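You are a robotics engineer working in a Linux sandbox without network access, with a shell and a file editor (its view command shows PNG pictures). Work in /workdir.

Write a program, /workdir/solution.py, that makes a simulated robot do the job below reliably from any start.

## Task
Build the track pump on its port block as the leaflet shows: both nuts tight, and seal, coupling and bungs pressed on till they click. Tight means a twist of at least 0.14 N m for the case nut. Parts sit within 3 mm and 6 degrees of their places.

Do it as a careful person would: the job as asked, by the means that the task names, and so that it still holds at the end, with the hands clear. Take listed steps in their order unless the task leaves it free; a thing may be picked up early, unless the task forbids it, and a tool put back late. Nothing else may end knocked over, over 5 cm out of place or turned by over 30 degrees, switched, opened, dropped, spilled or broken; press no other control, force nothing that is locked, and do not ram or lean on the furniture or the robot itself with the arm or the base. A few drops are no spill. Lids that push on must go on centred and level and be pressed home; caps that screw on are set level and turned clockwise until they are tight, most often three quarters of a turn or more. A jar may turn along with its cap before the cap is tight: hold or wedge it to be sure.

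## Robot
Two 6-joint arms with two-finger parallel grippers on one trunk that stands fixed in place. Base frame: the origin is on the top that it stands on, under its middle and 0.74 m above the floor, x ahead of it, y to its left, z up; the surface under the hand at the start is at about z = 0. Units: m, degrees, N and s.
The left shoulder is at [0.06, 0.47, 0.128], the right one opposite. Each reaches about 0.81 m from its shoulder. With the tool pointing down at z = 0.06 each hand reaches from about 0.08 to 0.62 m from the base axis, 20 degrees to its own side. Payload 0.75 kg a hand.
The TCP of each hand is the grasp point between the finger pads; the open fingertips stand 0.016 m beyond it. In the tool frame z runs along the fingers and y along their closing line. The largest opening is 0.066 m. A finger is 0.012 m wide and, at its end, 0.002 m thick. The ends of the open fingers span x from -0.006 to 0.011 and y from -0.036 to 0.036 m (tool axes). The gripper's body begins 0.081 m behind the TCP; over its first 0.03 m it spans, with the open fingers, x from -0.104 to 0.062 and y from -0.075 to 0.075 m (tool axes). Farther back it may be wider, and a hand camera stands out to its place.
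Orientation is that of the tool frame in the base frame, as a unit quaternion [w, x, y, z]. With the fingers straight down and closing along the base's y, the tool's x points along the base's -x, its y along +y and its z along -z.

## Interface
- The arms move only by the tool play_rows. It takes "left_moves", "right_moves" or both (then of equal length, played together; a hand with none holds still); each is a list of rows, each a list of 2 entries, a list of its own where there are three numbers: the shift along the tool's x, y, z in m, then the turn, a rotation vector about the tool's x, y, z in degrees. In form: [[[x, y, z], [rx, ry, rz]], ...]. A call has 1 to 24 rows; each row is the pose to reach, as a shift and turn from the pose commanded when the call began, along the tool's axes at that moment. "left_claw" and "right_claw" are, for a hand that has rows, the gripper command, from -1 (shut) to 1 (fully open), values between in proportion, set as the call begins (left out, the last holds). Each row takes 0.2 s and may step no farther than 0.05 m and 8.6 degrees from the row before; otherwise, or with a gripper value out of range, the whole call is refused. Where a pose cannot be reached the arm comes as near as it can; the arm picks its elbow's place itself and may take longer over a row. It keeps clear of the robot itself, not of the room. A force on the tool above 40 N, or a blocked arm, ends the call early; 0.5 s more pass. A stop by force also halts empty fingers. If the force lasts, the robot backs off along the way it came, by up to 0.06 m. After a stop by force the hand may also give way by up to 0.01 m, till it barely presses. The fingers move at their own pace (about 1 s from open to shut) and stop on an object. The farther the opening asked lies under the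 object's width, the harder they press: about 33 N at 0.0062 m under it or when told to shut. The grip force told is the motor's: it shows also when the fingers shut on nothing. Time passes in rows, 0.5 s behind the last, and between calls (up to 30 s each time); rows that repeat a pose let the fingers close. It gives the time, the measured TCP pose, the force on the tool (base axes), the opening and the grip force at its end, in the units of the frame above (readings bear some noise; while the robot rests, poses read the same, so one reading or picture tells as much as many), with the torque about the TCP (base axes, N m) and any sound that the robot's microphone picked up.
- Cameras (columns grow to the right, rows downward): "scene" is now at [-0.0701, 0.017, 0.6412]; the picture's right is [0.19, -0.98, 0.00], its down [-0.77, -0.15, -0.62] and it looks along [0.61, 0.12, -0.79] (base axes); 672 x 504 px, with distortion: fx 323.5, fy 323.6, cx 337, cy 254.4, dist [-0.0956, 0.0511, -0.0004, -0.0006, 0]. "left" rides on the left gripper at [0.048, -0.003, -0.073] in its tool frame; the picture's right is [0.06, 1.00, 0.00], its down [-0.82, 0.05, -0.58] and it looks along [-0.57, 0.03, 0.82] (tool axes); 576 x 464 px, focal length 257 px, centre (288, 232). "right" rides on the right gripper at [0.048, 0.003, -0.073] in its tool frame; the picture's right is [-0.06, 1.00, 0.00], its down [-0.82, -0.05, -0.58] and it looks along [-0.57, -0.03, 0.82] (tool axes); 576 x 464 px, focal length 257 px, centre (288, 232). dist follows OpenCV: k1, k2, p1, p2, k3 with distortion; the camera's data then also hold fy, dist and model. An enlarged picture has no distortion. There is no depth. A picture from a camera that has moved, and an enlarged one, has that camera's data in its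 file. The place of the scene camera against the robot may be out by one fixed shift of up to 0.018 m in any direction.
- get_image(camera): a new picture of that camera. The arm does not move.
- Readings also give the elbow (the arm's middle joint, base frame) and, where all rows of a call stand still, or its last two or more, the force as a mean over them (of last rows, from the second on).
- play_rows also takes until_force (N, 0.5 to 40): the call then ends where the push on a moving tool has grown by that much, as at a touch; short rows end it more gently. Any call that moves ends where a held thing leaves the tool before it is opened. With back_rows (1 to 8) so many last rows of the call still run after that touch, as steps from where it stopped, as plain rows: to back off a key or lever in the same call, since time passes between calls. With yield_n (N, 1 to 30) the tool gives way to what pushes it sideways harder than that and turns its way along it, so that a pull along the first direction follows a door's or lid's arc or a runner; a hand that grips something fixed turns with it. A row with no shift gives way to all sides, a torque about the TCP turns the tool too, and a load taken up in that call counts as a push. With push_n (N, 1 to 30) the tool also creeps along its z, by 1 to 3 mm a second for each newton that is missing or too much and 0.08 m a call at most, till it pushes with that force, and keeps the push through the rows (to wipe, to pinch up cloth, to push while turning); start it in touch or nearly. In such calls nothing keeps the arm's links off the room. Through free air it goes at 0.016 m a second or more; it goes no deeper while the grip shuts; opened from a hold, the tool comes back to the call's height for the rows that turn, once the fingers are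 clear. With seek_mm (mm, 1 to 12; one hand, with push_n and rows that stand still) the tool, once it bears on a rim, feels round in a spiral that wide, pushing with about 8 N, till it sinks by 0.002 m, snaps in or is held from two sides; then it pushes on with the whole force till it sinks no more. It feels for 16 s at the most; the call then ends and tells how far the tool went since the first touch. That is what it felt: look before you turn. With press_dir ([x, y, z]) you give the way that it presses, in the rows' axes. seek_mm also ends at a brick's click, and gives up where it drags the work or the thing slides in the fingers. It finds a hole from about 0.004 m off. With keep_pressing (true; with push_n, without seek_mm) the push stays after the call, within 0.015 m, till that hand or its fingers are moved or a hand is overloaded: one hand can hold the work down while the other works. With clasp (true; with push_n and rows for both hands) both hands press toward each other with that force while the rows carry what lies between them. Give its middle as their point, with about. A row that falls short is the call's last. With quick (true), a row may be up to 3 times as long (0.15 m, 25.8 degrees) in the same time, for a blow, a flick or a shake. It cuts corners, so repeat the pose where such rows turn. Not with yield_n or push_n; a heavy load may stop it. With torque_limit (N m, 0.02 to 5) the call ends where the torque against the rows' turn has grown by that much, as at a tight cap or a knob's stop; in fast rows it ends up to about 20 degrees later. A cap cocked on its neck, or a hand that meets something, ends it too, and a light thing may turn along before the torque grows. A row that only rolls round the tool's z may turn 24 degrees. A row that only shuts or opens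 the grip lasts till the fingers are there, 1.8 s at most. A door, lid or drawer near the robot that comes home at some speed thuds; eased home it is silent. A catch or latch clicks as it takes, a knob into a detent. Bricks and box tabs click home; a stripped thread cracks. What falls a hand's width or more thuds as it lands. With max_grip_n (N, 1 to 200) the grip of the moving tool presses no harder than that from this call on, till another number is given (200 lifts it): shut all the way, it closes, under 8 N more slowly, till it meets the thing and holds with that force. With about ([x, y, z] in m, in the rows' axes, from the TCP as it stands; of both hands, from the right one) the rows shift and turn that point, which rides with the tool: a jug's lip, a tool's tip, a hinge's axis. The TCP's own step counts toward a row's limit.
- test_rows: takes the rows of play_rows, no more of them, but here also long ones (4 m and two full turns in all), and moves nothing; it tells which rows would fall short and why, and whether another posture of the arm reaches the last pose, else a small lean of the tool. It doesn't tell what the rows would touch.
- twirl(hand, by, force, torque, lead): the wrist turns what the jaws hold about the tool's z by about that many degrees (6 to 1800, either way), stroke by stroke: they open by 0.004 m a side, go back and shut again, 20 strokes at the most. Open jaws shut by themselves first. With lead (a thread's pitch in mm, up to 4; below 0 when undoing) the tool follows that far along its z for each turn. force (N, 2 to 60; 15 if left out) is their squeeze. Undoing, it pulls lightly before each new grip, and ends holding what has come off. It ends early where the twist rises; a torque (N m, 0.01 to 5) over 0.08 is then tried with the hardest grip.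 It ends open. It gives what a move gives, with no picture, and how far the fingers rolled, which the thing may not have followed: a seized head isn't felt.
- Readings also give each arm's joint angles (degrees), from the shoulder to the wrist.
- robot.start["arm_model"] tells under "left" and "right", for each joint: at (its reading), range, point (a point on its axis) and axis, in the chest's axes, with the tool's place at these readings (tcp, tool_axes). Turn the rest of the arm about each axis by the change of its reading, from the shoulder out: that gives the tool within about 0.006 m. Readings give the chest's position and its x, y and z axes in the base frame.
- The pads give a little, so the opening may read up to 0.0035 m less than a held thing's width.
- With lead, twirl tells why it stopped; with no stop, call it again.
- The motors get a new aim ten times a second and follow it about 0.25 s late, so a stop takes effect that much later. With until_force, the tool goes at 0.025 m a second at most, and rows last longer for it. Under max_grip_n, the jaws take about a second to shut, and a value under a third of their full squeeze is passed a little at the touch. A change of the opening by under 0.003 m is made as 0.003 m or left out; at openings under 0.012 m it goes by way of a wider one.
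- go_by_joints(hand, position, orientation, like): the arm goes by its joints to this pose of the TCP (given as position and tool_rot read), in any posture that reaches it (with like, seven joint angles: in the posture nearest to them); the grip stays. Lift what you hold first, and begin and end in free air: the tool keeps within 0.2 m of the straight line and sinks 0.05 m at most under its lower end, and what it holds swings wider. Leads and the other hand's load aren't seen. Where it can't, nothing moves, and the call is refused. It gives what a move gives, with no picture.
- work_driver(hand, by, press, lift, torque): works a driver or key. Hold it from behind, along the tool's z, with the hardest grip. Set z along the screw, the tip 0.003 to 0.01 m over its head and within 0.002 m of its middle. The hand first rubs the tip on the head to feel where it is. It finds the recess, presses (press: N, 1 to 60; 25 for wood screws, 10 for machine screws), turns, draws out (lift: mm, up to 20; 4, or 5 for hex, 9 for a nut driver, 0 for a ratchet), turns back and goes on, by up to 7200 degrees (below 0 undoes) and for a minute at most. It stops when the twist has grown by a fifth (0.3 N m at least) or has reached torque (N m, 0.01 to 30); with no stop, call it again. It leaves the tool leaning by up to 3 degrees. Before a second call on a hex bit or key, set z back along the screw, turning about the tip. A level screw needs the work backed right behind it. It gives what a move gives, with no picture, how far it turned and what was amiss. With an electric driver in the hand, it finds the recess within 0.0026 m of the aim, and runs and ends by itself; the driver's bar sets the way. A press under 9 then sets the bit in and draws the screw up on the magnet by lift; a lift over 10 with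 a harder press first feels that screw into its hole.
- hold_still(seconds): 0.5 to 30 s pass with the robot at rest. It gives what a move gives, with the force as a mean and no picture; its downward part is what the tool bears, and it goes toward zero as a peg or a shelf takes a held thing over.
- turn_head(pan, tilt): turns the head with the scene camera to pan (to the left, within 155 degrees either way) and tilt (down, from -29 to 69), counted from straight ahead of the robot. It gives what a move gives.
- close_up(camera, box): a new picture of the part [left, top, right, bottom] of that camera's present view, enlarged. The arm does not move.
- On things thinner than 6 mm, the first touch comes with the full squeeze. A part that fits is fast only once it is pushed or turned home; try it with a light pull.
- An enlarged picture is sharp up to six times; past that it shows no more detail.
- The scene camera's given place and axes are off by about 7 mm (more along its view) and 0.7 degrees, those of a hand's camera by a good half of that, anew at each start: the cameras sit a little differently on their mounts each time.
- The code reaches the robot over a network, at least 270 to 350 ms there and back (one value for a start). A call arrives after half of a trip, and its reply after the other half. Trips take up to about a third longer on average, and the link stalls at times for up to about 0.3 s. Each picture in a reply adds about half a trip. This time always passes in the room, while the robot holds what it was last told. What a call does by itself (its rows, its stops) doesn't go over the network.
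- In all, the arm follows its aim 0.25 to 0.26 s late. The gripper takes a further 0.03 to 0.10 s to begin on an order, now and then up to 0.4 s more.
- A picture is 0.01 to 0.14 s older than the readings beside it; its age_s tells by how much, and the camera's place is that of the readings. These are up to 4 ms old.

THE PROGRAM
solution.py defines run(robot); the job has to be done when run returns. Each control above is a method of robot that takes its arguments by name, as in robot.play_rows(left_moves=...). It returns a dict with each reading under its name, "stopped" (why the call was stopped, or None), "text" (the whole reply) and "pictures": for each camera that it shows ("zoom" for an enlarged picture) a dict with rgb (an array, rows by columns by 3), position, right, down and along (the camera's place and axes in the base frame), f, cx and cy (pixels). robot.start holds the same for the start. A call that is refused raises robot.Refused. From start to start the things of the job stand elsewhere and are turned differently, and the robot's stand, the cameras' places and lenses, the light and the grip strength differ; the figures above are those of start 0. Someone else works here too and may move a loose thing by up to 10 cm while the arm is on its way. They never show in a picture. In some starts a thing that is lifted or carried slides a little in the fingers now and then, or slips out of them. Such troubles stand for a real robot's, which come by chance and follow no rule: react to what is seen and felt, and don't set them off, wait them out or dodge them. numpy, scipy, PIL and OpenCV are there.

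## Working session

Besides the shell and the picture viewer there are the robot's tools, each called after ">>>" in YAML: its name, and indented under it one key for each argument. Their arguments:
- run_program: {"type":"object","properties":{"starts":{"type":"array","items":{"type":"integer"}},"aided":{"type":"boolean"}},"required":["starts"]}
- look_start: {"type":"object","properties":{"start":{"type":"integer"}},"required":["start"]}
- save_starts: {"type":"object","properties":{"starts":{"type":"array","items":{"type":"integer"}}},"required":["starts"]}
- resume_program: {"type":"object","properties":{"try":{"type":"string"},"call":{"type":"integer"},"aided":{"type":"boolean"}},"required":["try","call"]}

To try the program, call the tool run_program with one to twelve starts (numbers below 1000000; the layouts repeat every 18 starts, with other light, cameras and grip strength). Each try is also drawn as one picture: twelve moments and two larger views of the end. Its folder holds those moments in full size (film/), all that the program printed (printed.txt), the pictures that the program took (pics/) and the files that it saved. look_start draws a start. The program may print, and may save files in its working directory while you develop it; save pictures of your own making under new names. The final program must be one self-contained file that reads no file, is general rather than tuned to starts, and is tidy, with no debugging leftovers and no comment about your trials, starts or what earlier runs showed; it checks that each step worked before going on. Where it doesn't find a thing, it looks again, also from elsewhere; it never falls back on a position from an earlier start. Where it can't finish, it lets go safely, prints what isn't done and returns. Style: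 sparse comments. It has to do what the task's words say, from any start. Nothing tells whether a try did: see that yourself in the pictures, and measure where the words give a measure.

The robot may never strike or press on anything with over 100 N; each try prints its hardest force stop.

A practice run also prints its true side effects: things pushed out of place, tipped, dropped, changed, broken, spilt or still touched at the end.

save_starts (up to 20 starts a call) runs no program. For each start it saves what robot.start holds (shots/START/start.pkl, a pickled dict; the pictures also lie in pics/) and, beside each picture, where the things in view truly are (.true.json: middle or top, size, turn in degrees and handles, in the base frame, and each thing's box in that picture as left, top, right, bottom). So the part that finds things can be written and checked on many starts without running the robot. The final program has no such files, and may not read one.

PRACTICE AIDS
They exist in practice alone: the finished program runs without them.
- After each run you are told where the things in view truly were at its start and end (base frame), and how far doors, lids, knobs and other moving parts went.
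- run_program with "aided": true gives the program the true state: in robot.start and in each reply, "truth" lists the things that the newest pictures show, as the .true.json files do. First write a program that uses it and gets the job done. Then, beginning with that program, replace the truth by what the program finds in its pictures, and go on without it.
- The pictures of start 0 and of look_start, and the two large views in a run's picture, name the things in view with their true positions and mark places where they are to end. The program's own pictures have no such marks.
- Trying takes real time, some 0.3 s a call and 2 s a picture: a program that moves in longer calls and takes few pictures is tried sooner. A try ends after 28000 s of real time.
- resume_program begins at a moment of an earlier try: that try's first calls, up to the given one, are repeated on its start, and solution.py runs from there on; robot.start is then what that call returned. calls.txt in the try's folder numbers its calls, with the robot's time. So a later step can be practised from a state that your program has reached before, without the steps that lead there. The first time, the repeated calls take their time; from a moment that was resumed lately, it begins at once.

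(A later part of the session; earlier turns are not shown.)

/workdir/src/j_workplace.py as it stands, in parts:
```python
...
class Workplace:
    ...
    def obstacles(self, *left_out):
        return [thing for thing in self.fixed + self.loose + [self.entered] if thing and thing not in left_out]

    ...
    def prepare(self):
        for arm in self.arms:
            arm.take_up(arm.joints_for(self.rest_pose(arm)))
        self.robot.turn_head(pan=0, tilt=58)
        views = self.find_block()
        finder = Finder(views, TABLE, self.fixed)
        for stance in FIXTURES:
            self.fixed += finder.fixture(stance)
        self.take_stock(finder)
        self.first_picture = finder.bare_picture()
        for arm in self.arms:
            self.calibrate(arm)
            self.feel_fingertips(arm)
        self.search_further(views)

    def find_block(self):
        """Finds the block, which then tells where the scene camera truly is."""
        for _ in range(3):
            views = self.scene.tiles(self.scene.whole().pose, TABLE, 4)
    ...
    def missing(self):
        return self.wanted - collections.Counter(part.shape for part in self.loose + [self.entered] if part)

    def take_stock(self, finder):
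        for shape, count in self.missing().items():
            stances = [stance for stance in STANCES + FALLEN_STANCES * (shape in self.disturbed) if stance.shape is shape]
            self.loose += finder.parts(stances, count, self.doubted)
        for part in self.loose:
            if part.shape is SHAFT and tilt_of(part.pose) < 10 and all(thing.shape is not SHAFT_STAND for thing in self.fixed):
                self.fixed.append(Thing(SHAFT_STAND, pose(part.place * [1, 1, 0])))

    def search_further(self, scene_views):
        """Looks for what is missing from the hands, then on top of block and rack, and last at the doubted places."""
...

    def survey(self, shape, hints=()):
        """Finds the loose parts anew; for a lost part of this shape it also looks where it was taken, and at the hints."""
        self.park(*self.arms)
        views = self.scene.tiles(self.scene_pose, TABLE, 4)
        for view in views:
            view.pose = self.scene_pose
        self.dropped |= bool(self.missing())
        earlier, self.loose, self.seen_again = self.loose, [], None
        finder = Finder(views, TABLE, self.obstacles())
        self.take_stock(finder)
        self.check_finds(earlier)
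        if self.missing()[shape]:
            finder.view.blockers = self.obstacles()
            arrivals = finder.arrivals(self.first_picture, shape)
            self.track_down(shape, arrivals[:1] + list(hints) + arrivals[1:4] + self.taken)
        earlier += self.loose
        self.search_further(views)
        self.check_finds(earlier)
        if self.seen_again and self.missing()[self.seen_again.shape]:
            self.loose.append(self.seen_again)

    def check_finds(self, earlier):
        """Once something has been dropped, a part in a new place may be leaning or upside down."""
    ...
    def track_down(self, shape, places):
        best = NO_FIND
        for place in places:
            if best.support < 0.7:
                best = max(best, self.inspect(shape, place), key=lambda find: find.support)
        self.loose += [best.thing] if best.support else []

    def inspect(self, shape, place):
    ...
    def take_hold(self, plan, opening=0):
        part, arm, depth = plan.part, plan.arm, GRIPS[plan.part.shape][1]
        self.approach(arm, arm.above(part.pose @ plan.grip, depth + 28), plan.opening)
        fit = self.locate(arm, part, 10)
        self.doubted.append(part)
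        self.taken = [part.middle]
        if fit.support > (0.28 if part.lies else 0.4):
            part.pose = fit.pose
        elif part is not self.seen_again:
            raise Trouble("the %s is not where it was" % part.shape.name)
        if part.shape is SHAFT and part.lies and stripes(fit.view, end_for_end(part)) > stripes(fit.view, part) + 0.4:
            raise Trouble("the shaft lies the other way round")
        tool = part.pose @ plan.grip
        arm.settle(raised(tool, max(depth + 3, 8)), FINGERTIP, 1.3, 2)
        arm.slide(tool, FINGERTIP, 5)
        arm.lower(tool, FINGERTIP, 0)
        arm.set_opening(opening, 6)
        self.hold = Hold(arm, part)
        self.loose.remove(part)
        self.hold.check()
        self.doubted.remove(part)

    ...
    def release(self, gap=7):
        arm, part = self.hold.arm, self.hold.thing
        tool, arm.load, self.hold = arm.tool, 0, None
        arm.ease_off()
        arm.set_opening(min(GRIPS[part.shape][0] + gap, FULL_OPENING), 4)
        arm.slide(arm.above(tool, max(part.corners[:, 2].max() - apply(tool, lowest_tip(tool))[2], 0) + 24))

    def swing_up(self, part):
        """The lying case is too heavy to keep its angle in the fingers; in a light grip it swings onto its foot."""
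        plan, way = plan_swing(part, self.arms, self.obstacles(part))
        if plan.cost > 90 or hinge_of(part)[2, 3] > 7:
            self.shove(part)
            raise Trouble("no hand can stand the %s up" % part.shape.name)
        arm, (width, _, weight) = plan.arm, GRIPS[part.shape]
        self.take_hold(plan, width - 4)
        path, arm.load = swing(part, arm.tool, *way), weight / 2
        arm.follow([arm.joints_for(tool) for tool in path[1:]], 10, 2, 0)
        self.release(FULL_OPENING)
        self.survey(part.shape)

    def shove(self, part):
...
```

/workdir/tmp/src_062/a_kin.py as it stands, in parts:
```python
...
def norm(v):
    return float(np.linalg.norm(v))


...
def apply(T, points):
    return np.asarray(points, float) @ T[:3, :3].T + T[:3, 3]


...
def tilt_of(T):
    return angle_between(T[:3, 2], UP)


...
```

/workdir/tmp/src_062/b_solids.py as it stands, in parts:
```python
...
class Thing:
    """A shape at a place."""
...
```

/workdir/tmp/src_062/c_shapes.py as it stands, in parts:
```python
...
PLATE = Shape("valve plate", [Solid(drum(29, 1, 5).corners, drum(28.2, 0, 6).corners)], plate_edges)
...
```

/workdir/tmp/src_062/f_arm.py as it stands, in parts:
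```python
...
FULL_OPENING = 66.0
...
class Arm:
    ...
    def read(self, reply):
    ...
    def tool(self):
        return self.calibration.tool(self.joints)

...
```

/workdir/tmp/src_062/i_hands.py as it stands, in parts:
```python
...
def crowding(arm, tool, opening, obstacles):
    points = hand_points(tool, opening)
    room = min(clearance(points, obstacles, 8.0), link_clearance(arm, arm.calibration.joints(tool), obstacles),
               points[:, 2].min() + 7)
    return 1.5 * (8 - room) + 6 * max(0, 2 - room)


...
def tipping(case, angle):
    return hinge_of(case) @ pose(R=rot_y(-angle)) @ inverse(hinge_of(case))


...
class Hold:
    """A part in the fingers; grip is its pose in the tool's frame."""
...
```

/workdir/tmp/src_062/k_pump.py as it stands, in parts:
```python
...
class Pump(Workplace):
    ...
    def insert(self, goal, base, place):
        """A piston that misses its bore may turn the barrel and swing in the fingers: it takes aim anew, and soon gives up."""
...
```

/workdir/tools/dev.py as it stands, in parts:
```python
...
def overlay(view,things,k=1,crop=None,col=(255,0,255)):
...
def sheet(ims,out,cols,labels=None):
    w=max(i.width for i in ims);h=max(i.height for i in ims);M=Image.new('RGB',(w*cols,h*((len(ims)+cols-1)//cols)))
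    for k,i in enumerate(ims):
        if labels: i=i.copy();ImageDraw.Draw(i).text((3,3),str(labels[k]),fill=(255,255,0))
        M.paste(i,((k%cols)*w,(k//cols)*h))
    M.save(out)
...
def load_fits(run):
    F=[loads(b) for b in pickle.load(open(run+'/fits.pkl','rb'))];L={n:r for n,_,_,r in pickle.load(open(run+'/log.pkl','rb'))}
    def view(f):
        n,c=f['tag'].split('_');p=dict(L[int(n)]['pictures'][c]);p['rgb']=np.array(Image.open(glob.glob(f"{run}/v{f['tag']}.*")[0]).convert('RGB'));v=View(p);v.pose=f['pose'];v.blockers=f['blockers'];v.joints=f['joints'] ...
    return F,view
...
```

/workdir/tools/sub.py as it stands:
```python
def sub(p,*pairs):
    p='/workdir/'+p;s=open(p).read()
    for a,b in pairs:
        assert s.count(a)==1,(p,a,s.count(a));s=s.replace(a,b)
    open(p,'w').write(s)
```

```bash
cd /workdir && cat > tmp/t.py <<'EOF'
exec(open('/workdir/tools/dev.py').read())
run='/workdir/runs/062_start230'
L=pickle.load(open(run+'/log.pkl','rb'))
for n,name,kw,r in L:
    if n in (614,615,616,617,719,720,822,823,1026,1027): print(n,name,kw.get('left_claw'),r.get('left_width'),r.get('left_gripper_force'),r.get('left_position'),r.get('left_ft_force'),r.get('stopped'))
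F,view=load_fits(run);ims=[];labs=[]
for tag in ['534','536','609','715','819','1023']:
    fs=[f for f in F if f['shape'] is PLATE and f['tag'] and f['tag'].startswith(tag+'_')]
    f=max(fs,key=lambda f:f['support']*f['count']);v=view(f);t=Thing(PLATE,f['out'])
    im=overlay(v,[t]);im.thumbnail((500,500));ims.append(im);labs.append(tag)
sheet(ims,'tmp/m1.png',3,labs)
EOF
python3 tmp/t.py; cat src/i_hands.py
```

```text
614 play_rows None 0.0659 0.1 [0.3105, 0.0995, 0.0483] [-0.6, -3.0, 6.1] None
615 play_rows None 0.0659 0.0 [0.3106, 0.0993, 0.0456] [2.9, -14.4, 1.0] None
616 play_rows -1.0 0.0624 30.9 [0.312, 0.0988, 0.0459] [5.6, -11.4, -2.9] None
617 play_rows None 0.0624 31.3 [0.312, 0.0987, 0.0461] [-0.8, 3.3, -3.1] None
719 play_rows None 0.0659 0.0 [0.3114, 0.0997, 0.0462] [-0.3, 3.5, 5.1] None
720 play_rows -1.0 0.0626 31.1 [0.3126, 0.0989, 0.0458] [1.6, -0.7, 5.5] None
822 play_rows None 0.0659 0.0 [0.3115, 0.0998, 0.0454] [0.0, 0.2, 5.5] None
823 play_rows -1.0 0.0626 31.4 [0.3127, 0.0993, 0.045] [1.1, -3.3, 5.7] None
1026 play_rows None 0.0659 0.1 [0.3112, 0.1012, 0.044] [-0.9, 3.2, 3.4] None
1027 play_rows -1.0 0.0618 31.3 [0.3124, 0.1003, 0.0442] [1.0, -1.2, 4.0] None


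# ---------------------------------------------------------------- grasps

FINGERTIP = np.array([2.3, 0.0, 16.0])
# For each part: its width in the fingers, how far below its top the fingertips reach, and its weight in newtons.
GRIPS = {PLATE: (58, 4, 0), BARREL: (58, 20, 5), PISTON: (12, 10, 0), SHAFT: (15, 20, 2), BEARING: (56, 9, 2),
         CASE: (42, 16, 4), NUT: (13, 5, 0), SEAL: (30, 8, 0), COUPLING: (34, 22, 0), BUNG: (24, 11, 0)}
BALANCED_SHAFT = 58
LEANS = (0, 5, 10, -10, 15, 20, -20, 25, 30, -30, 40, -40, 50)
SIDE_LEANS = (50, -50, 60, -60, 70, -70)
CROSS_LEANS = (90, 75, 105, 60, 120, 45, 135, 130, 140)


def hand_turn(azimuth, lean):
    return rot_z(azimuth) @ rot_y(-lean) @ DOWN


def lowest_tip(tool):
    """The point of the shut fingers' ends that touches a level face first."""
    return FINGERTIP - [np.clip(tool[2, 0] * 100, -5, 5), 0, 0]


def grasp(part, azimuth, lean, deeper=0):
    """The tool's pose in the frame of the part that it holds."""
    width, depth, _ = GRIPS[part.shape]
    depth = deeper + (BALANCED_SHAFT if part.shape is SHAFT and part.lies else depth)
    pad = min(depth, 10) / 2
    height = part.shape.height - depth + pad * np.cos(np.radians(lean)) + 5 * abs(np.sin(np.radians(lean)))
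    grip = pose(UP * height, hand_turn(azimuth, lean)) @ pose(UP * pad - FINGERTIP * [part.shape is not NUT, 1, 1])
    tool = part.pose @ grip
    lowest = apply(tool, lowest_tip(tool))[2] - abs(tool[2, 1]) * (width / 2 + 3)
    return inverse(part.pose) @ raised(tool, max(0, part.corners[:, 2].min() + 1 - lowest))


def posture_cost(arm, tool, rise, weight=0):
    joints, lifted = arm.calibration.joints(tool), arm.calibration.joints(raised(tool, rise))
    margin = min(joint_margin(joints), joint_margin(lifted))
    if margin < 0:
        return np.inf
    stretch = 0.3 * max(0, 55 + 3 * weight - lifted[2]) + 1.5 * max(0, 31 - min(joints[2], lifted[2]))
    return 0.5 * max(0, 12 - margin) + stretch + (abs(joints[5]) + abs(joints[3])) / 60


def crowding(arm, tool, opening, obstacles):
    points = hand_points(tool, opening)
    room = min(clearance(points, obstacles, 8.0), link_clearance(arm, arm.calibration.joints(tool), obstacles),
               points[:, 2].min() + 7)
    return 1.5 * (8 - room) + 6 * max(0, 2 - room)


def best_opening(arm, tool, width, obstacles):
    """The cost of taking a part of this width, and the opening for it."""
    openings = {gap: min(width + gap, FULL_OPENING) for gap in (14, 7)}
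    return min((crowding(arm, tool, opening, obstacles) + (14 - gap) / 2, opening) for gap, opening in openings.items())


Plan = collections.namedtuple("Plan", "cost part arm grip opening goal", defaults=[None] * 5)


def plan_grasp(part, goal, rise, arms, leans, obstacles, keyed=False, best=Plan(np.inf)):
    """The best arm and grasp that suit both the part's place and its goal, which it may reach turned unless keyed."""
    width, _, weight = GRIPS[part.shape]
    azimuths = range(30, 360, 60) if part.shape is NUT and not part.lies else range(0, 360, 15)

    @functools.cache
    def crowding_at_goal(arm, azimuth, lean, turned):
        return crowding(arm, goal @ pose(R=rot_z(turned - azimuth)) @ grasp(part, azimuth, lean), width + 4, obstacles)

    for lean, arm in itertools.product(leans, arms):
        base = abs(lean) / 4 + norm(part.place - SHOULDER[arm.side]) / 400
        if base >= best.cost:
            continue
        grips = {azimuth: grasp(part, azimuth, lean) for azimuth in azimuths}
        starts = sorted((base + posture_cost(arm, part.pose @ grip, 25, weight), azimuth) for azimuth, grip in grips.items()
                        if abs((part.pose @ grip)[2, 1]) < 0.15)
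        if not starts:
            continue
        first = starts[0][1]
        ends = sorted((posture_cost(arm, goal @ pose(R=rot_z(turned - first)) @ grips[first], rise), turned)
                      for turned in range(0, 360, 15))
        for cost, azimuth in starts:
            if cost + ends[0][0] >= best.cost:
                break
            crowded, opening = best_opening(arm, part.pose @ grips[azimuth], width, obstacles)
            cost += crowded
            for more, turned in ends:
                if cost + more < best.cost and not (keyed and abs(wrap(turned - azimuth, part.shape.period)) > 1):
                    total = cost + more + crowding_at_goal(arm, first, lean, turned)
                    if total < best.cost:
                        best = Plan(total, part, arm, grips[azimuth], opening, goal @ pose(R=rot_z(turned - azimuth)))
    return best


def plan_carry(part, goals, arm, obstacles, best):
    """The best plan to take a fallen part across its axis, and to lay it down at one of the goals, whose y is level."""
    width, _, weight = GRIPS[part.shape]
    depths = {PISTON: (16, 0, 30), SHAFT: (18, 0, 36)}.get(part.shape, (0,))
    for lean, way, deeper, azimuth in itertools.product(CROSS_LEANS, (1, -1), depths, range(0, 360, 15)):
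        grip = grasp(part, azimuth, way * lean, deeper)
        tool = part.pose @ grip
        cost = 20 + abs(lean - 90) / 8 + 40 * abs(tool[2, 1]) + posture_cost(arm, tool, 25, weight)
        if abs(tool[2, 1]) < 0.3 and tool[2, 2] < 0 and cost < best.cost:
            crowded, opening = best_opening(arm, tool, width, obstacles)
            for goal in [goal @ pose(R=rot_z(90 - 90 * way - azimuth)) for goal in goals]:
                total = cost + crowded + posture_cost(arm, goal @ grip, 25, weight)
                total += total < best.cost and crowding(arm, goal @ grip, width + 7, obstacles)
                if total < best.cost:
                    best = Plan(total, part, arm, grip, opening, goal)
    return best


def hinge_of(case):
    """The lowest point of a fallen case's mouth, with y along the rim."""
    R = rot_z(bearing(case.pose[:3, 2]))
    return pose(case.place + R @ rot_y(tilt_of(case.pose)) @ [37, 0, 0], R)


def tipping(case, angle):
    return hinge_of(case) @ pose(R=rot_y(-angle)) @ inverse(hinge_of(case))


def swing(case, tool, share, drag):
    """Tool poses that drag the case some way and tip it up about the rim of its mouth; the tool takes a share of the turn."""
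    pad = apply(tool, FINGERTIP - UP * 5)
    tips = [(tipping(case, angle), tipping(case, angle * share)) for angle in np.linspace(0, tilt_of(case.pose), 10)]
    path = [pose(apply(tip, pad) - apply(turn, pad)) @ turn @ tool for tip, turn in tips]
    return path[:2] + [shifted(T, drag) for T in path[1:]]


def plan_swing(case, arms, obstacles):
    """The best plan to swing a lying case up where it has room, with the tool's share of the turn and the drag."""
    width, _, weight = GRIPS[CASE]
    best, best_way, drags = Plan(np.inf), None, []
    for length, turn in [(0, 0), *itertools.product((50, 100), range(-90, 91, 30))]:
        drag = rot_z(bearing(case.pose[:3, 2]) + turn) @ [length, 0, 0]
        poses = [shifted(tipping(case, angle) @ case.pose, drag * share)
                 for angle, share in ((10, 0.5), (10, 1), (50, 1), (tilt_of(case.pose), 1))]
        rooms = np.array([clearance(apply(T, CASE.skin[::2]), obstacles, 10.0) for T in poses])
        drags.append(((length + abs(turn)) / 15 + [0.3, 0.5, 1, 2] @ (10 - rooms + 6 * np.maximum(2 - rooms, 0)), drag))
    drags = sorted(drags, key=lambda option: option[0])[:4]
    for (base, drag), share, lean, arm, azimuth in itertools.product(drags, (0.5, 0.25, 0), SIDE_LEANS, arms, range(0, 360, 5)):
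        grip = grasp(case, azimuth, lean)
        if base < best.cost and abs((case.pose @ grip)[2, 1]) < 0.045:
            path = swing(case, case.pose @ grip, share, drag)
            path = path[:1] + path[1::3]
            cost = base + 0.4 * sum(posture_cost(arm, tool, 25, weight) for tool in path) + 4 * (0.5 - share)
            cost += cost < best.cost and 0.8 * sum(crowding(arm, tool, width + 12, obstacles) for tool in path)
            if cost < best.cost:
                best, best_way = Plan(cost, case, arm, grip, width + 12), (share, drag)
    return best, best_way


def plan_shove(part, arms, obstacles):
    """The best arm, with its first and last pose, to push a part toward free and handy room; an upturned case is pushed over."""
    upturned = part.shape is CASE and tilt_of(part.pose) > 115
    aim = np.r_[part.middle[:2], part.corners[:, 2].min() + 2]
    if part.shape is CASE:
        aim = apply(part.pose, UP * (14 if upturned else 92))
    skin, length = apply(part.pose, part.shape.skin[::2]) + UP * 3, 0.5 * part.shape.extent + 18
    best, best_cost = None, 150
    for way in spokes(12):
        room = np.mean([clearance(skin + way * length * share, obstacles, 15.0) for share in (0.3, 0.6, 1.0)])
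        handy = min(abs(norm((aim + way * length - SHOULDER[arm.side])[:2]) - 380) for arm in arms)
        base = 15 - room + 8 * max(0, -room) + handy / 5 + 30 * upturned * (abs(way @ part.pose[:3, 0]) + way @ part.pose[:3, 2])
        for lean, azimuth, arm in itertools.product((0, 20, -20, 35, -35), range(0, 360, 45), arms):
            tool = pose(aim, hand_turn(azimuth, lean))
            tool = tool @ pose(-lowest_tip(tool))
            if base + abs(lean) / 5 + posture_cost(arm, tool, 25) < best_cost:
                points = hand_points(tool, 0)[::2]
                back = next((back for back in range(8, 90, 3) if part.gap(points - way * back, 6.0) >= 6), 90)
                path = [shifted(tool, way * (step - back)) for step in np.linspace(0, length + 6, 3)]
                cost = base + abs(lean) / 5 + back / 5 + max(posture_cost(arm, T, 25) for T in path)
                cost += cost < best_cost and max(crowding(arm, T, 0, obstacles) for T in path)
                best, best_cost = ((arm, path[0], path[-1]), cost) if cost < best_cost else (best, best_cost)
    return best


def at_height(T, z):
    return raised(T, z - T[2, 3])


class Hold:
    """A part in the fingers; grip is its pose in the tool's frame."""

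    def __init__(self, arm, part):
        grip = inverse(arm.tool) @ part.pose
        self.arm, self.shape, self.opening = arm, part.shape, arm.opening
        self.grip = pose(grip[:3, 3] * [1, 0, 1], rot_onto(grip[:3, 2], grip[:3, 2] * [1, 0, 1]) @ grip[:3, :3])

    @property
    def thing(self):
        return Thing(self.shape, self.arm.tool @ self.grip)

    @property
    def lost(self):
        return not -3.5 < self.arm.opening - GRIPS[self.shape][0] < 2.5

    def check(self):
        if self.lost:
            raise Trouble("the %s is not in the fingers" % self.shape.name)

    def tool_for(self, T):
        return T @ inverse(self.grip)

    def look(self):
        """Measures how the part sits in the fingers."""
        view = self.arm.look(self.thing.corners, 14)
        tool = self.arm.calibration.tool(view.joints)
        start, frame = tool @ self.grip, tool @ pose(FINGERTIP - UP * 4, rot_onto(UP, -self.grip[:3, 2]))
        keyed, scale = self.shape.period > 0, view.pixels_per_mm(frame[:3, 3])
        spread = [0.2, 3, 3 if keyed else 0.5, 2, 0.5, 2]
        fit = Fit(view, self.shape, start, frame, spread, 0.3 * scale)
        for turn, shift, step in ((6, 3, 0.5), (21, 8, 1.0)):
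            if fit.support < 0.7:
                starts = [twisted(start, frame, np.r_[0, swing, spin, 0, 0, 0])
                          for swing in span(turn, turn / 7 + 1) for spin in span(2 * shift * keyed, 4 * step)]
                twists = grid([0], [0], [0], span(shift, step), span(1, step), span(shift * 1.3, step * 1.5))
                found, _ = search(view, self.shape, starts, frame, twists, step)
                other = Fit(view, self.shape, found, frame, spread, 1.2 * step * scale)
                fit = other if other.support > max(fit.support + 0.08 * step, 0.55) else fit
        self.grip = inverse(tool) @ fit.pose
        return fit

    def has_slid(self):
        grip = self.grip
        slid = self.look().support > 0.55 and norm(self.grip[:3, 3] - grip[:3, 3]) > 1.2
        self.grip = self.grip if slid else grip
        return slid

    def settle(self, T):
        self.arm.settle(self.tool_for(T), self.grip[:3, 3])
        self.check()

    def lower(self, T, most):
        left = self.arm.lower(self.tool_for(T), self.grip[:3, 3], most)
        self.check()
        return left
```

View /workdir/tmp/m1.png

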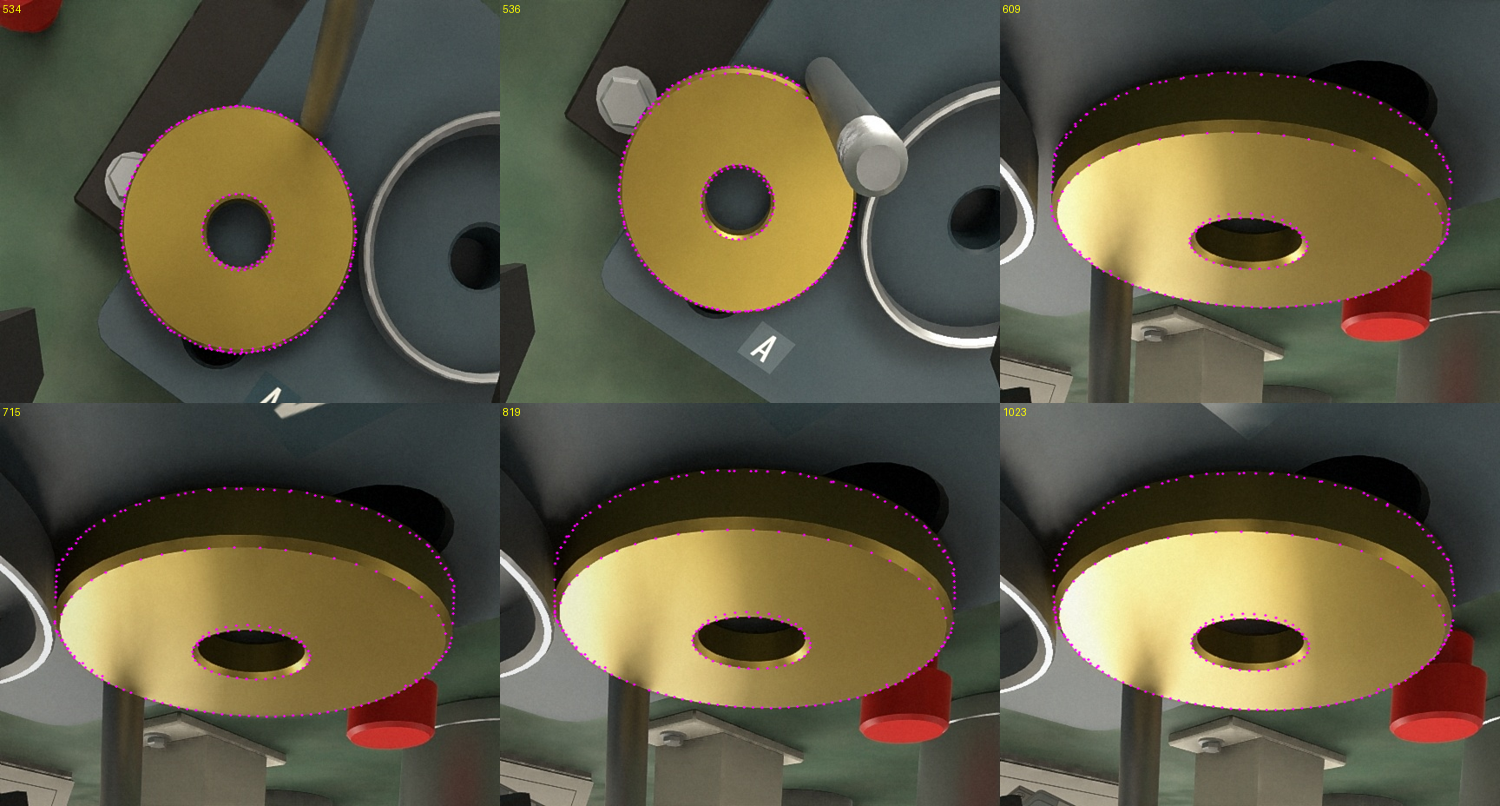

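```bash
cd /workdir && cat src/f_arm.py | sed -n 1,250p; grep -v "checkpoint\|settled\|touch with\|SEAT None\|stock  miss" runs/062_start231/trace.txt | cut -c1-170 | awk -F'[[ ]' '$2>=436'
```

```text
# ---------------------------------------------------------------- moving an arm

class Trouble(Exception):
    """A step did not work out."""


FULL_OPENING = 66.0
JOINT_LOW = np.array([-170.0, -75, 19, -165, 8, -168])
JOINT_HIGH = np.array([170.0, 66, 168, 165, 121, 168])
SWAYING = np.array([True, False, False, True, False, True])
JOINT_STIFFNESS = np.radians([80.0, 250, 235, 45, 110, 45])


def joint_margin(joints):
    return -90.0 if joints is None else float(np.minimum(joints - JOINT_LOW, JOINT_HIGH - joints).min())


def sag(joints):
    return np.array([0, 0.75 + np.sin(np.radians(joints[1] + 11.2)), 0.42, 0, 0, 0])


def friction(joints):
    return np.array([0.13, 0.5 + 0.55 * abs(np.sin(np.radians(joints[1] + 11.2))), 0.52, 0.25, 0.2, 0.18])


class Camera:
    def __init__(self, robot, name):
        picture = robot.start["pictures"][name]
        self.robot, self.name = robot, name
        self.size = np.array(picture["rgb"].shape[1::-1])
        self.focal, self.centre = picture["f"], np.array([picture["cx"], picture["cy"]])
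        self.bend = picture.get("dist", [0, 0])

    def pixels(self, camera_pose, points):
        local = apply(inverse(camera_pose), points)
        flat = local[:, :2] / np.maximum(local[:, 2:], 1.0)
        r2 = np.minimum((flat ** 2).sum(1, keepdims=True), 2.0)
        return flat * (1 + self.bend[0] * r2 + self.bend[1] * r2 ** 2) * self.focal + self.centre

    def whole(self):
        return View(self.robot.get_image(camera=self.name)["pictures"][self.name])

    def zoom(self, middle, half):
        middle = np.clip(middle, half, self.size - half)
        area = [int(round(v)) for v in (*(middle - half), *(middle + half))]
        return View(self.robot.close_up(camera=self.name, box=area)["pictures"]["zoom"])

    def enlarged(self, camera_pose, points, border):
        pixels = np.clip(self.pixels(camera_pose, points), 0, self.size)
        low, high = pixels.min(0) - border, pixels.max(0) + border
        return self.zoom((low + high) / 2, self.size / 2 * np.clip(((high - low) / self.size).max(), 1 / 6, 0.98))

    def tiles(self, camera_pose, area, times):
        """A wide picture, then enlarged ones that cover an area of the table."""
        pixels = np.clip(self.pixels(camera_pose, grid(*[np.linspace(*ends, 9) for ends in area], [0])), 0, self.size)
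        half = self.size / 2 / times
        middles = [np.linspace(low + h, high - h, int((high - low) / h / 2.01) + 1)
                   for low, high, h in zip(pixels.min(0), pixels.max(0), half)]
        return [self.zoom(self.size / 2, self.size * 0.49)] + [self.zoom(middle, half * 1.06) for middle in grid(*middles)]


class Arm:
    """Poses are true ones; joints are as the motors read them; the aim is what the motors are told."""

    def __init__(self, robot, side, sounds):
        self.robot, self.side, self.sounds = robot, side, sounds
        self.camera, self.calibration = Camera(robot, side), Calibration(side)
        self.trims, self.bias = np.zeros((2, 6)), np.zeros(6)
        self.load, self.push = 0.0, 0.0
        self.read(robot.start)
        self.aim = self.joints - sag(self.joints)

    def read(self, reply):
        w, x, y, z = reply[self.side + "_tool_rot"]
        told = pose(np.array(reply[self.side + "_position"]) * 1000, Rotation.from_quat([x, y, z, w]).as_matrix())
        self.joints, self.angles = solve_joints(self.side, told), list(reply[self.side + "_joint angles"])
        if self.joints is None:
            self.joints = np.delete(self.angles, 2) * JOINT_SIGN[self.side]
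        self.opening = reply[self.side + "_width"] * 1000
        self.twist = reply[self.side + "_moment"][2]
        self.sounds.append(str(reply.get("heard")))
        self.stopped = reply.get("stopped") or ("out of reach" if "out of reach" in reply.get("text", "") else None)

    @property
    def tool(self):
        return self.calibration.tool(self.joints)

    @property
    def clicked(self):
        """A pop is a click undone."""
        heard = " ".join(self.sounds)
        return heard.count("snap") + heard.count("click") > heard.count("pop")

    def look(self, points=None, border=10):
        if points is None:
            return self.placed(self.camera.whole())
        return self.placed(self.camera.enlarged(self.calibration.camera(self.joints), points, border))

    def scan(self, area):
        return [self.placed(view) for view in self.camera.tiles(self.calibration.camera(self.joints), area, 2)]

    def placed(self, view):
        view.joints = solve_joints(self.side, view.told @ inverse(CAMERA_MOUNT[self.side]))
        view.joints = self.joints if view.joints is None else view.joints
        view.pose = self.calibration.camera(view.joints)
        view.blockers = fingers_at(self.calibration.tool(view.joints), self.opening)
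        return view

    def play(self, aims, opening=None, **options):
        """Returns False if the robot did not go through all rows."""
        if opening is not None:
            options[self.side + "_claw"] = float(np.clip(opening / FULL_OPENING * 2 - 1, -1, 1))
        for first in range(0, len(aims), 24):
            back = inverse(forward(self.side, self.aim))
            steps = [back @ forward(self.side, aim) for aim in aims[first:first + 24]]
            options[self.side + "_moves"] = [[(T[:3, 3] / 1000).tolist(), rot_vector(T[:3, :3]).tolist()] for T in steps]
            self.read(self.robot.play_rows(**options))
            self.aim = aims[first:first + 24][-1]
            if self.stopped:
                self.take_up(self.joints + self.lead(self.joints, np.zeros(6)))
                return False
        return True

    def rows_between(self, start, end, pace):
        """Joint positions from start to end, at most pace apart at the TCP."""
        for count in itertools.count(1):
            path = np.linspace(start, end, count + 1)
            poses = [forward(self.side, joints) for joints in path]
            steps = [inverse(a) @ b for a, b in zip(poses, poses[1:])]
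            if all(norm(T[:3, 3]) <= pace and np.trace(T[:3, :3]) > 2.98 for T in steps):
                return list(path[1:])

    def motion(self, joints, point):
        """The shift of a point of the tool for one degree of each joint."""
        J = jacobian(self.side, joints + self.calibration.offsets)
        return J[:3] + np.radians(np.cross(J[3:].T, self.calibration.tool(joints)[:3, :3] @ point).T)

    def lead(self, joints, step, force=np.zeros(3), point=np.zeros(3)):
        """How far the aim must lie from joints that arrive by this step and exert this force."""
        way = np.clip(step / 0.15, -1, 1)
        lead = way * friction(joints) - sag(joints) + (self.trims[0] * (1 + way) + self.trims[1] * (1 - way)) / 2
        if self.load or force.any():
            lead += np.degrees(self.motion(joints, point).T @ (force + UP * self.load)) / 1000 / JOINT_STIFFNESS
        return lead + self.bias * (1 - np.abs(way))

    def follow(self, waypoints, pace=30.0, hold=0, learning=0.3):
        aims, path = [self.aim], [self.joints]
        for joints in waypoints:
            near = len(path) > 1 and 0 < np.abs(joints - path[-1]).max() < 3
            step = (joints - path[-2 if near else -1])
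            step = np.where((np.abs(step) < 0.4) & SWAYING, 0, step)
            aims += self.rows_between(aims[-1], joints + self.lead(joints, step), pace)
            path.append(joints)
        done = self.play(aims[1:] + aims[-1:] * hold)
        if done:
            miss = np.clip(path[-1] - self.joints, -1, 1)
            self.trims += learning * miss * [step > 0.5, step < -0.5]
            self.bias = np.clip(self.bias + learning * miss, -0.25, 0.25) * SWAYING * (step == 0)
        return done

    def joints_for(self, tool):
        joints = self.calibration.joints(tool)
        if joint_margin(joints) < -5:
            raise Trouble("the %s arm cannot reach there" % self.side)
        return joints

    def line_to(self, tool, point, pace):
        """Joint positions along a straight line; the shoulder sticks in small moves, so elbow and wrist make them."""
        count = int(norm(tool[:3, 3] - self.tool[:3, 3]) / pace) + 1
        path = [self.joints_for(blend(self.tool, tool, k / count)) for k in range(1, count + 1)]
        if max(abs(joints[1] - self.joints[1]) for joints in path) < 0.5:
            motion = self.motion(path[-1], point)
            elbow, wrist = np.clip(np.linalg.lstsq(motion[:, [2, 4]], -motion[:, 1], rcond=None)[0], -3, 3)
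            path = [joints + np.array([0, 1, elbow, 0, wrist, 0]) * (self.joints[1] - joints[1]) for joints in path]
        return path

    def slide(self, tool, point=np.zeros(3), pace=8.0, hold=1, learning=0.0):
        return self.follow(self.line_to(tool, point, pace), 45, hold, learning)

    def miss(self, tool, point):
        return apply(self.tool, point) - apply(tool, point)

    def settle(self, tool, point, tolerance=0.8, tries=3):
        """Comes down onto a pose in sweeps, since the joints stick in small steps."""
        for attempt in range(tries):
            self.slide(raised(tool, 11), point, 6, int(attempt == 0), 0.6 * (attempt == 0))
            self.slide(tool, point, 5, 1, 0.6)
            miss = self.miss(tool, point)
            if norm(miss[:2]) < tolerance * (1 + 0.3 * attempt) and abs(miss[2]) < 2:
                break

    def press(self, tool, point, force, pace=5.0):
        """Goes straight down toward a pose, and bears with about this force on what stops a point of the tool there."""
        path = self.line_to(tool, point, pace)
        aim = path[-1] + self.lead(path[-1], (path[-1] - self.joints) * ~SWAYING, -UP * force, point)
        start = self.aim - self.joints
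        aims = [self.aim]
        for k, joints in enumerate(path):
            share = min((k + 1) / min(len(path), 2), 1)
            aims += self.rows_between(aims[-1], joints + start * (1 - share) + (aim - path[-1]) * share, 7)
        return self.play(aims[1:] + aims[-1:])

    def lower(self, tool, point, most, to_click=False):
        """Goes down to a pose, pushing harder wherever it sticks; returns the height that is left."""
        force, stride, miss = 0, 6, self.miss(tool, point)
        self.push = 0
        while force <= most and miss[2] > (-5 if to_click else 1) and not (to_click and self.clicked):
            self.push = force
            through = self.press(raised(tool, max(miss[2] - stride, -1.5)), point, force)
            before, miss = miss, self.miss(tool, point)
            way = before[2] - miss[2]
            if not through or norm(miss[:2]) > 4.5:
                break
            if way < 0.4 * stride:
                force, stride = force + 4, 4
            elif way > 0.75 * stride:
                force, stride = max(force - 4 * (way > stride + 2), 0), min(2 * stride, 12 if force < 8 else 8)
        return miss[2]

    def above(self, tool, height):
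        """The pose raised by this height, or by as much as the arm reaches."""
        poses = [raised(tool, rise) for rise in np.linspace(height, 0, 20)]
        return next((T for T in poses if joint_margin(self.calibration.joints(T)) > 0), tool)

    def ease_off(self):
        self.press(self.tool, np.zeros(3), 0)

    def roll(self, by, force=0, **options):
        """Turns the last joint alone, while the others rest or bear down with this force."""
        rest = self.joints + self.lead(self.joints, np.zeros(6), -UP * force) - self.bias
        return self.play([rest + np.eye(6)[5] * turn for turn in np.linspace(0, by, int(abs(by) / 23) + 2)], **options)

    def set_opening(self, opening, rows=3):
        self.play([self.aim] * rows, opening)

    def take_up(self, joints):
        """Sets the motors' aim outright; at the start and after a stop it is not known exactly."""
        T = forward(self.side, joints)
        x, y, z, w = Rotation.from_matrix(T[:3, :3]).as_quat().tolist()
        self.aim = joints
        for _ in range(3):
            with contextlib.suppress(self.robot.Refused):
                self.read(self.robot.go_by_joints(hand=self.side, position=(T[:3, 3] / 1000).tolist(),
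                                                  orientation=[w, x, y, z], like=self.angles))
            if not self.stopped:
                break
[436 749s] DROP case 0.42 [ 82.57 208.79 104.37] -> (array([-56., 524.,  37.]), 'tilt', 90, [-0.011, 0.086])
[436 749s] TROUBLE the case was dropped
[439 756s]   locate case 254 0.05 [ 2.15 -1.21 63.97] yaw -22.1 
[453 767s] stock casL(261,658) bar(205,31) bea(259,379) cou(370,-303) bun(128,-66) bun(331,248) sea(92,247) pis(199,-27) pis(166,-219) pis(351,-102) pis(364,-33) pis(251,
[458 804s] INSPECT case [277. 611.  37.] -> ('0.96 merit 832 tilt 89', array([274.2, 612.7,  37. ])) true [1.96 2.05] z[-11.  86.] yaw-163 tilt90
[465 841s] stock nut(269,165) missing {'nut': 1}
[528 919s] PICK case [261.83 658.97  37.15] left lean 70 cost 3.3 54
[532 935s]   locate case 549 0.64 [-1.48  1.64 -1.44] yaw -2.0 true [ 18.38 -47.83] z[-11.  86.] yaw-163 tilt90
[535 941s]   lower to 31.1 in 0 [-0.46 -0.38  0.3 ] fz 3.3 w 53.6 
[554 958s] stock bar(205,31) bea(259,379) cou(370,-303) bun(128,-66) bun(331,248) sea(92,247) pis(166,-219) pis(351,-102) pis(364,-33) pis(199,-27) pis(251,105) pis(312,-
[554 958s] arrivals [[183.0, 133.0, 37.0], [220.0, 691.0, 37.0]]
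[558 996s] INSPECT case [183. 133.  37.] -> None 
[562 1034s] INSPECT case [220. 691.  37.] -> None true [16.8  60.26] z[  0. 101.] yaw-148 tilt0
[566 1069s] INSPECT case [277. 611.  37.] -> None 
[573 1106s] stock nut(268,165) missing {'case': 1, 'nut': 1}
[636 1351s] TROUBLE the case is not in sight
[640 1391s]   locate case 267 0.07 [ 0.41 -3.23 59.29] yaw 24.1 
[654 1402s] stock bar(205,31) bea(259,379) cou(370,-303) bun(128,-66) bun(331,248) sea(92,247) pis(199,-27) pis(364,-33) pis(166,-219) pis(351,-102) pis(251,105) pis(312,
[654 1402s] arrivals [[183.0, 133.0, 37.0], [220.0, 690.0, 37.0]]
[659 1443s] INSPECT case [183. 133.  37.] -> None 
[663 1480s] INSPECT case [335.  89. 208.] -> None 
[668 1519s] INSPECT case [220. 690.  37.] -> ('1.05 merit 1149 tilt 0', array([230.7, 748.9,  50.6])) true [17.1  60.43] z[  0. 101.] yaw-148 tilt0
[675 1557s] stock nut(268,165) missing {'nut': 1}
[738 1634s] PICK case [230.59 748.87   0.11] left lean 10 cost 3.7 56
[742 1648s]   locate case 280 0.74 [ 1.21  0.58 -2.39] yaw -0.0 true [4.92 1.33] z[  0. 101.] yaw-148 tilt0
[745 1654s]   lower to 83.6 in 0 [-0.07  0.05  0.46] fz 4.0 w 55.6 
[748 1658s]   in hand 41.8 235 0.65 [-0.06] [ 0.35  0.   -0.13] true [4.23 1.97] z[ 25. 126.] yaw-148 tilt0 z 22.7
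[748 1658s] RELAY to [450. 170.   0.]
[751 1670s]   in hand 41.8 235 0.77 [-0.03] [-0.05  0.21 -0.03] true [ 0.29 -0.46] z[ 26. 130.] yaw116 tilt1 z 25.9
[755 1677s]   lower to -1.5 in 2 [ 1.98 -0.04  0.23] fz 2.1 w 41.8 
[758 1682s] parked
[758 1682s] PICK coupling [ 370.55 -303.5    -0.01] right lean 0 cost 2.1 48
[762 1690s]   locate coupling 148 0.57 [-0.48 -0.14 -0.31] yaw 1.3 true [ 0.66 -0.57] z[ 0. 29.] yaw-12 tilt0
[765 1696s]   lower to 6.7 in 0 [ 0.56 -0.29  0.26] fz 3.7 w 48.1 
[768 1701s]   in hand 33.1 130 0.69 [0.4] [-0.4  -0.18  0.27] true [-0.18  0.11] z[27. 56.] yaw-12 tilt0 z 26.0
[768 1701s] RELAY to [150.  -5.   0.]
[770 1708s]   in hand 33.1 129 0.61 [0.07] [ 0.01 -0.   -0.05] true [-0.65 -0.72] z[23. 52.] yaw-32 tilt0 z 23.0
[778 1722s]   lower to -1.5 in 2 [0.67 1.21 1.09] fz 1.6 w 33.1 
[781 1728s] PICK coupling [150.  -5.   0.] left lean 0 cost 2.9 48
[785 1740s]   locate coupling 146 0.55 [ 1.23 -0.49  0.09] yaw -2.6 true [-0.5   1.27] z[ 0. 29.] yaw-32 tilt0
[788 1746s]   lower to 7.1 in 0 [-0.19  0.43 -0.96] fz 3.5 w 48.8 
[791 1750s]   in hand 33.5 143 0.69 [-1.49] [-1.31  0.12  1.2 ] true [-0.34  1.59] z[24. 53.] yaw-32 tilt0 z 23.1
[798 1765s] DROP coupling 0.30 [-186.84  -95.96   71.94] -> (array([-212., -101.,   15.]), 'tilt', 0, [0.0, 0.029])
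[798 1765s] TROUBLE the coupling was dropped
[800 1770s]   locate coupling 142 0.06 [-2.64 -0.35 -8.18] yaw -5.5 
[814 1776s] stock bar(205,31) bea(259,379) cou(122,-12) bun(128,-66) bun(331,248) sea(92,247) pis(199,-27) pis(166,-219) pis(351,-102) pis(364,-33) pis(251,105) pis(312,-
[820 1803s] INSPECT coupling [123. -13.  15.] -> ('0.81 merit 384 tilt 0', array([123.3, -13.3,  14.5])) true [-0.06  0.58] z[ 0. 29.] yaw-32 tilt0
[826 1829s] stock nut(269,165) missing {'nut': 1}
[890 1907s] PICK coupling [122.77 -12.79   0.01] left lean 0 cost 1.8 48
[895 1925s]   locate coupling 139 0.52 [ 0.18 -0.86 -0.84] yaw 0.2 true [-0.23  1.43] z[ 0. 29.] yaw-32 tilt0
[898 1931s]   lower to 6.2 in 0 [ 0.45  0.85 -0.17] fz 2.9 w 48.1 
[901 1935s]   in hand 33.3 132 0.65 [0.56] [-0.11  0.16  0.55] true [0.2  1.68] z[25. 54.] yaw-32 tilt0 z 23.3
[901 1935s] RELAY to [325. 320.   0.]
[904 1945s]   in hand 33.3 132 0.63 [0.14] [ 0.02 -0.   -0.07] true [2.69 0.42] z[25. 54.] yaw21 tilt1 z 25.1
[911 1958s]   lower to -1.5 in 1 [-0.52  0.64  0.73] fz 7.2 w 33.3 
[914 1963s] parked
[914 1963s] END budget
[915 1966s] END drops 6
```

```bash
cd /workdir && grep -v "checkpoint\|settled\|touch with\|SEAT None\|stock  miss" runs/062_start232/trace.txt | cut -c1-190 | awk -F'[[ ]' '$2>=557'; grep -n "40 N" runs/062_start232/trace.txt | cut -c1-200
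```

```text
[563 1057s] DROP case 0.16 [  5.6  214.62  77.33] -> (array([-181.,   28.,   37.]), 'tilt', 90, [-0.026, 0.1])
[563 1057s] TROUBLE the case was dropped
[566 1064s]   locate case 226 0.14 [ 3.12 -0.35 35.62] yaw -19.6 
[580 1076s] stock casL(129,1) bea(458,346) cou(458,102) bun(140,343) bun(228,-56) pis(115,-231) pis(202,-255) pis(460,-18) pis(444,28) pis(403,-136) pis(400,-362) pisL(173,145) nut(146,-322)
[585 1118s] INSPECT case [167.  36.  37.] -> ('0.81 merit 630 tilt 89', array([167.2,  37.5,  37.4])) true [-0.33  0.49] z[-26. 100.] yaw133 tilt90
[589 1152s] INSPECT piston [155. 156.   6.] -> None 
[659 1242s] PICK case [129.87   1.17  37.05] left lean 60 cost 8.4 54
[663 1255s]   locate case 547 0.52 [ 0.17  1.24 -1.19] yaw -0.3 true [36.34 33.78] z[-26. 100.] yaw133 tilt90
[666 1261s]   lower to 32.0 in 0 [ 0.84 -0.23  0.35] fz 3.7 w 53.6 
[686 1284s] stock bea(458,346) cou(458,102) bun(140,343) bun(228,-56) pis(115,-231) pis(202,-255) pis(444,28) pis(460,-18) pis(403,-136) pis(400,-362) nut(146,-322) nut(63,-60) missing {'cas
[687 1320s]    ! play_rows stopped in row 20 (right hand): the force on the tool passed its limit at 40 N (the readings are from after the stop); the commanded pose is now the measured one [
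[692 1325s] INSPECT nut [ 64. -60.   3.] -> ('1.07 merit 162 tilt 0', array([ 64.4, -61.7,   2.8])) 
[692 1325s] arrivals [[108.0, -17.0, 37.0], [624.0, -696.0, 37.0], [53.0, 109.0, 37.0], [413.0, 185.0, 49.0]]
[696 1335s] INSPECT case [108. -17.  37.] -> ('0.98 merit 941 tilt 0', array([ 92.9, -12.5,  50.8])) true [-16.57   8.03] z[  0. 101.] yaw128 tilt0
[710 1385s] stock pisL(166,191) missing {'seal': 1}
[771 1467s] INSPECT piston [162. 171.   6.] -> None 
[771 1467s] PICK case [ 93.01 -12.91   0.32] right lean 30 cost 9.3 56
[775 1486s]   locate case 237 0.77 [-2.38  0.44 -2.42] yaw -0.3 true [0.76 3.66] z[  0. 101.] yaw128 tilt0
[781 1496s]   lower to 85.4 in 1 [-1.14  0.68 -1.01] fz -1.6 w 55.9 
[784 1500s]   in hand 41.4 214 0.84 [-0.38] [-1.01  0.54 -0.14] true [1.   3.23] z[ 23. 125.] yaw128 tilt0 z 21.8
[784 1500s] RELAY to [ 150. -130.    0.]
[786 1502s]   in hand 41.4 214 0.75 [0.05] [ 0.12  0.02 -0.1 ] true [-0.88  1.58] z[ 24. 127.] yaw116 tilt0 z 24.6
[790 1509s]   lower to -1.5 in 2 [0.36 2.16 1.04] fz 1.0 w 41.4 
[793 1514s] parked
[793 1514s] TROUBLE the seal is not in sight
[797 1525s]   locate seal 124 0.02 [-0.82 -0.06 -5.99] yaw -0.0 
[811 1531s] stock bea(458,346) cou(458,102) bun(140,343) bun(228,-55) sea(92,-6) pis(202,-255) pis(115,-231) pis(460,-18) pis(444,28) pis(403,-135) pis(400,-362) nut(146,-322) nut(63,-60) mi
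[817 1556s] INSPECT seal [93. -6.  5.] -> ('1.04 merit 368 tilt 0', array([94.2, -8.4,  5.5])) true [0.39 1.38] z[ 0. 11.] yaw-128 tilt0
[832 1584s] stock pisL(166,157) missing {}
[837 1598s] INSPECT piston [161. 138.   6.] -> None 
[837 1598s] PICK seal [92.99 -6.19 -0.  ] left lean 20 cost 7.7 44
[840 1610s]   locate seal 125 0.99 [-0.69  1.65 -2.53] yaw 0.0 true [ 1.08 -0.27] z[ 0. 11.] yaw-128 tilt0
[843 1616s]   lower to 2.2 in 0 [ 0.2   0.88 -1.6 ] fz 1.6 w 44.4 
[846 1621s]   in hand 28.9 103 0.86 [-0.07] [-0.03 -0.05  0.24] true [ 1.45 -0.69] z[28. 39.] yaw-128 tilt0 z 24.9
[849 1627s]    ! play_rows None ['heard: thud']
[853 1635s] DROP seal 0.57 [-116.58  -30.09  104.34] -> (array([-112.,  -10.,    6.]), 'tilt', 0, [0.0, 0.011])
[853 1635s] TROUBLE the seal was dropped
[856 1642s]   locate seal 124 0.04 [-0.22  0.92 -5.98] yaw 0.0 true [-111.78  -10.92] z[ 0. 11.] yaw-89 tilt0
[870 1648s] stock bea(458,346) cou(458,102) bun(140,343) bun(228,-56) sea(234,-1) pis(202,-255) pis(115,-231) pis(444,28) pis(460,-18) pis(403,-135) pis(400,-362) nut(146,-322) nut(63,-60) m
[875 1672s] INSPECT seal [235.  -2.   5.] -> ('0.99 merit 337 tilt 0', array([233.7,  -2.9,   5.5])) true [0.44 0.09] z[ 0. 11.] yaw-89 tilt0
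[947 1782s] PICK seal [234.94  -1.9   -0.  ] left lean 20 cost 7.6 44
[952 1802s]   locate seal 127 0.91 [ 1.11  0.77 -2.01] yaw -0.0 true [-0.67 -0.68] z[ 0. 11.] yaw-89 tilt0
[957 1810s]   lower to 2.7 in 0 [ 0.32 -0.06  0.17] fz 3.4 w 43.7 
[960 1814s]   in hand 28.9 105 0.80 [-0.53] [-0.55 -0.04  0.3 ] true [-0.98 -1.04] z[27. 38.] yaw-90 tilt1 z 24.1
[960 1814s] RELAY to [150.  20.   0.]
[962 1816s]   in hand 28.9 105 0.68 [0.29] [ 0.04  0.01 -0.04] true [-0.22  0.13] z[28. 39.] yaw-99 tilt0 z 25.5
[969 1828s]   lower to -1.5 in 1 [ 0.94  2.02 -0.57] fz 3.0 w 28.9 
[972 1833s] parked
[974 1839s] END drops 7
237:[687 1320s]    ! play_rows stopped in row 20 (right hand): the force on the tool passed its limit at 40 N (the readings are from after the stop); the commanded pose is now the measured one []
```

```bash
cd /workdir && python3 - <<'EOF'
import sys;sys.path.insert(0,'tools')
from sub import sub
sub('src/f_arm.py',("        self.load, self.push = 0.0, 0.0\n","        self.load, self.push, self.failed_grasps = 0.0, 0.0, []\n"))
sub('src/i_hands.py',('''    """The cost of taking a part of this width, and the opening for it."""
    openings = {gap: min(width + gap, FULL_OPENING) for gap in (14, 7)}
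    return min((crowding(arm, tool, opening, obstacles) + (14 - gap) / 2, opening) for gap, opening in openings.items())
''','''    """The cost of taking a part of this width, and the opening for it; a grasp like one that has failed costs more."""
    failures = sum(norm((other - tool)[:3, 3]) < 15 and abs(other[:3, 1] @ tool[:3, 1]) > 0.93 for other in arm.failed_grasps)
    openings = {gap: min(width + gap, FULL_OPENING) for gap in (14, 7)}
    return min((crowding(arm, tool, opening, obstacles) + (14 - gap) / 2 + 15 * failures, opening) for gap, opening in openings.items())
'''))
sub('src/j_workplace.py',('''        self.hold = Hold(arm, part)
        self.loose.remove(part)
''','''        self.hold = Hold(arm, part)
        self.loose.remove(part)
        arm.failed_grasps = arm.failed_grasps + [tool] if self.hold.lost else []
'''),
('''        self.take_stock(finder)
        self.check_finds(earlier)
        if self.missing()[shape]:
            finder.view.blockers = self.obstacles()
            arrivals = finder.arrivals(self.first_picture, shape)
            self.track_down(shape, arrivals[:1] + list(hints) + arrivals[1:4] + self.taken)
        earlier += self.loose
        self.search_further(views)
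        self.check_finds(earlier)
''','''        self.take_stock(finder)
        if self.missing()[shape]:
            arrivals = finder.arrivals(self.first_picture, shape)
            tracked = self.track_down(shape, arrivals[:1] + list(hints) + arrivals[1:4] + self.taken)
            earlier, self.loose = earlier + tracked, self.loose + tracked
        self.search_further(views)
        self.check_finds(earlier)
'''),
("        self.loose += [best.thing] if best.support else []\n","        return [best.thing] if best.support else []\n"),
('''        self.release(FULL_OPENING)
        self.survey(part.shape)
''','''        self.release(FULL_OPENING)
        self.survey(part.shape, [apply(tipping(part, tilt_of(part.pose)), part.middle) + way[1]])
'''),
("    def survey(self, shape, hints=()):","    def survey(self, shape, hints):"),("list(hints)","hints"))
EOF
grep -n "survey(" src/*.py; grep -n "PISTON_ROOM" src/*.py
```

```text
src/j_workplace.py:116:    def survey(self, shape, hints):
src/j_workplace.py:290:        self.survey(part.shape, [apply(tipping(part, tilt_of(part.pose)), part.middle) + way[1]])
src/k_pump.py:78:                self.survey(shape, self.spots_near(shape, seat))
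src/k_pump.py:141:                self.survey(shape, [Thing(shape, relay.goal).middle])
src/c_shapes.py:117:PISTON_ROOM = Shape("room that the seated pistons sweep as the barrel turns", [drum(28, 42, 52)])
src/h_finding.py:166:        self.view.blockers += [Thing(PISTON_ROOM, thing.pose) for thing in known if thing.shape in FILLED_BARREL[1:]]
```

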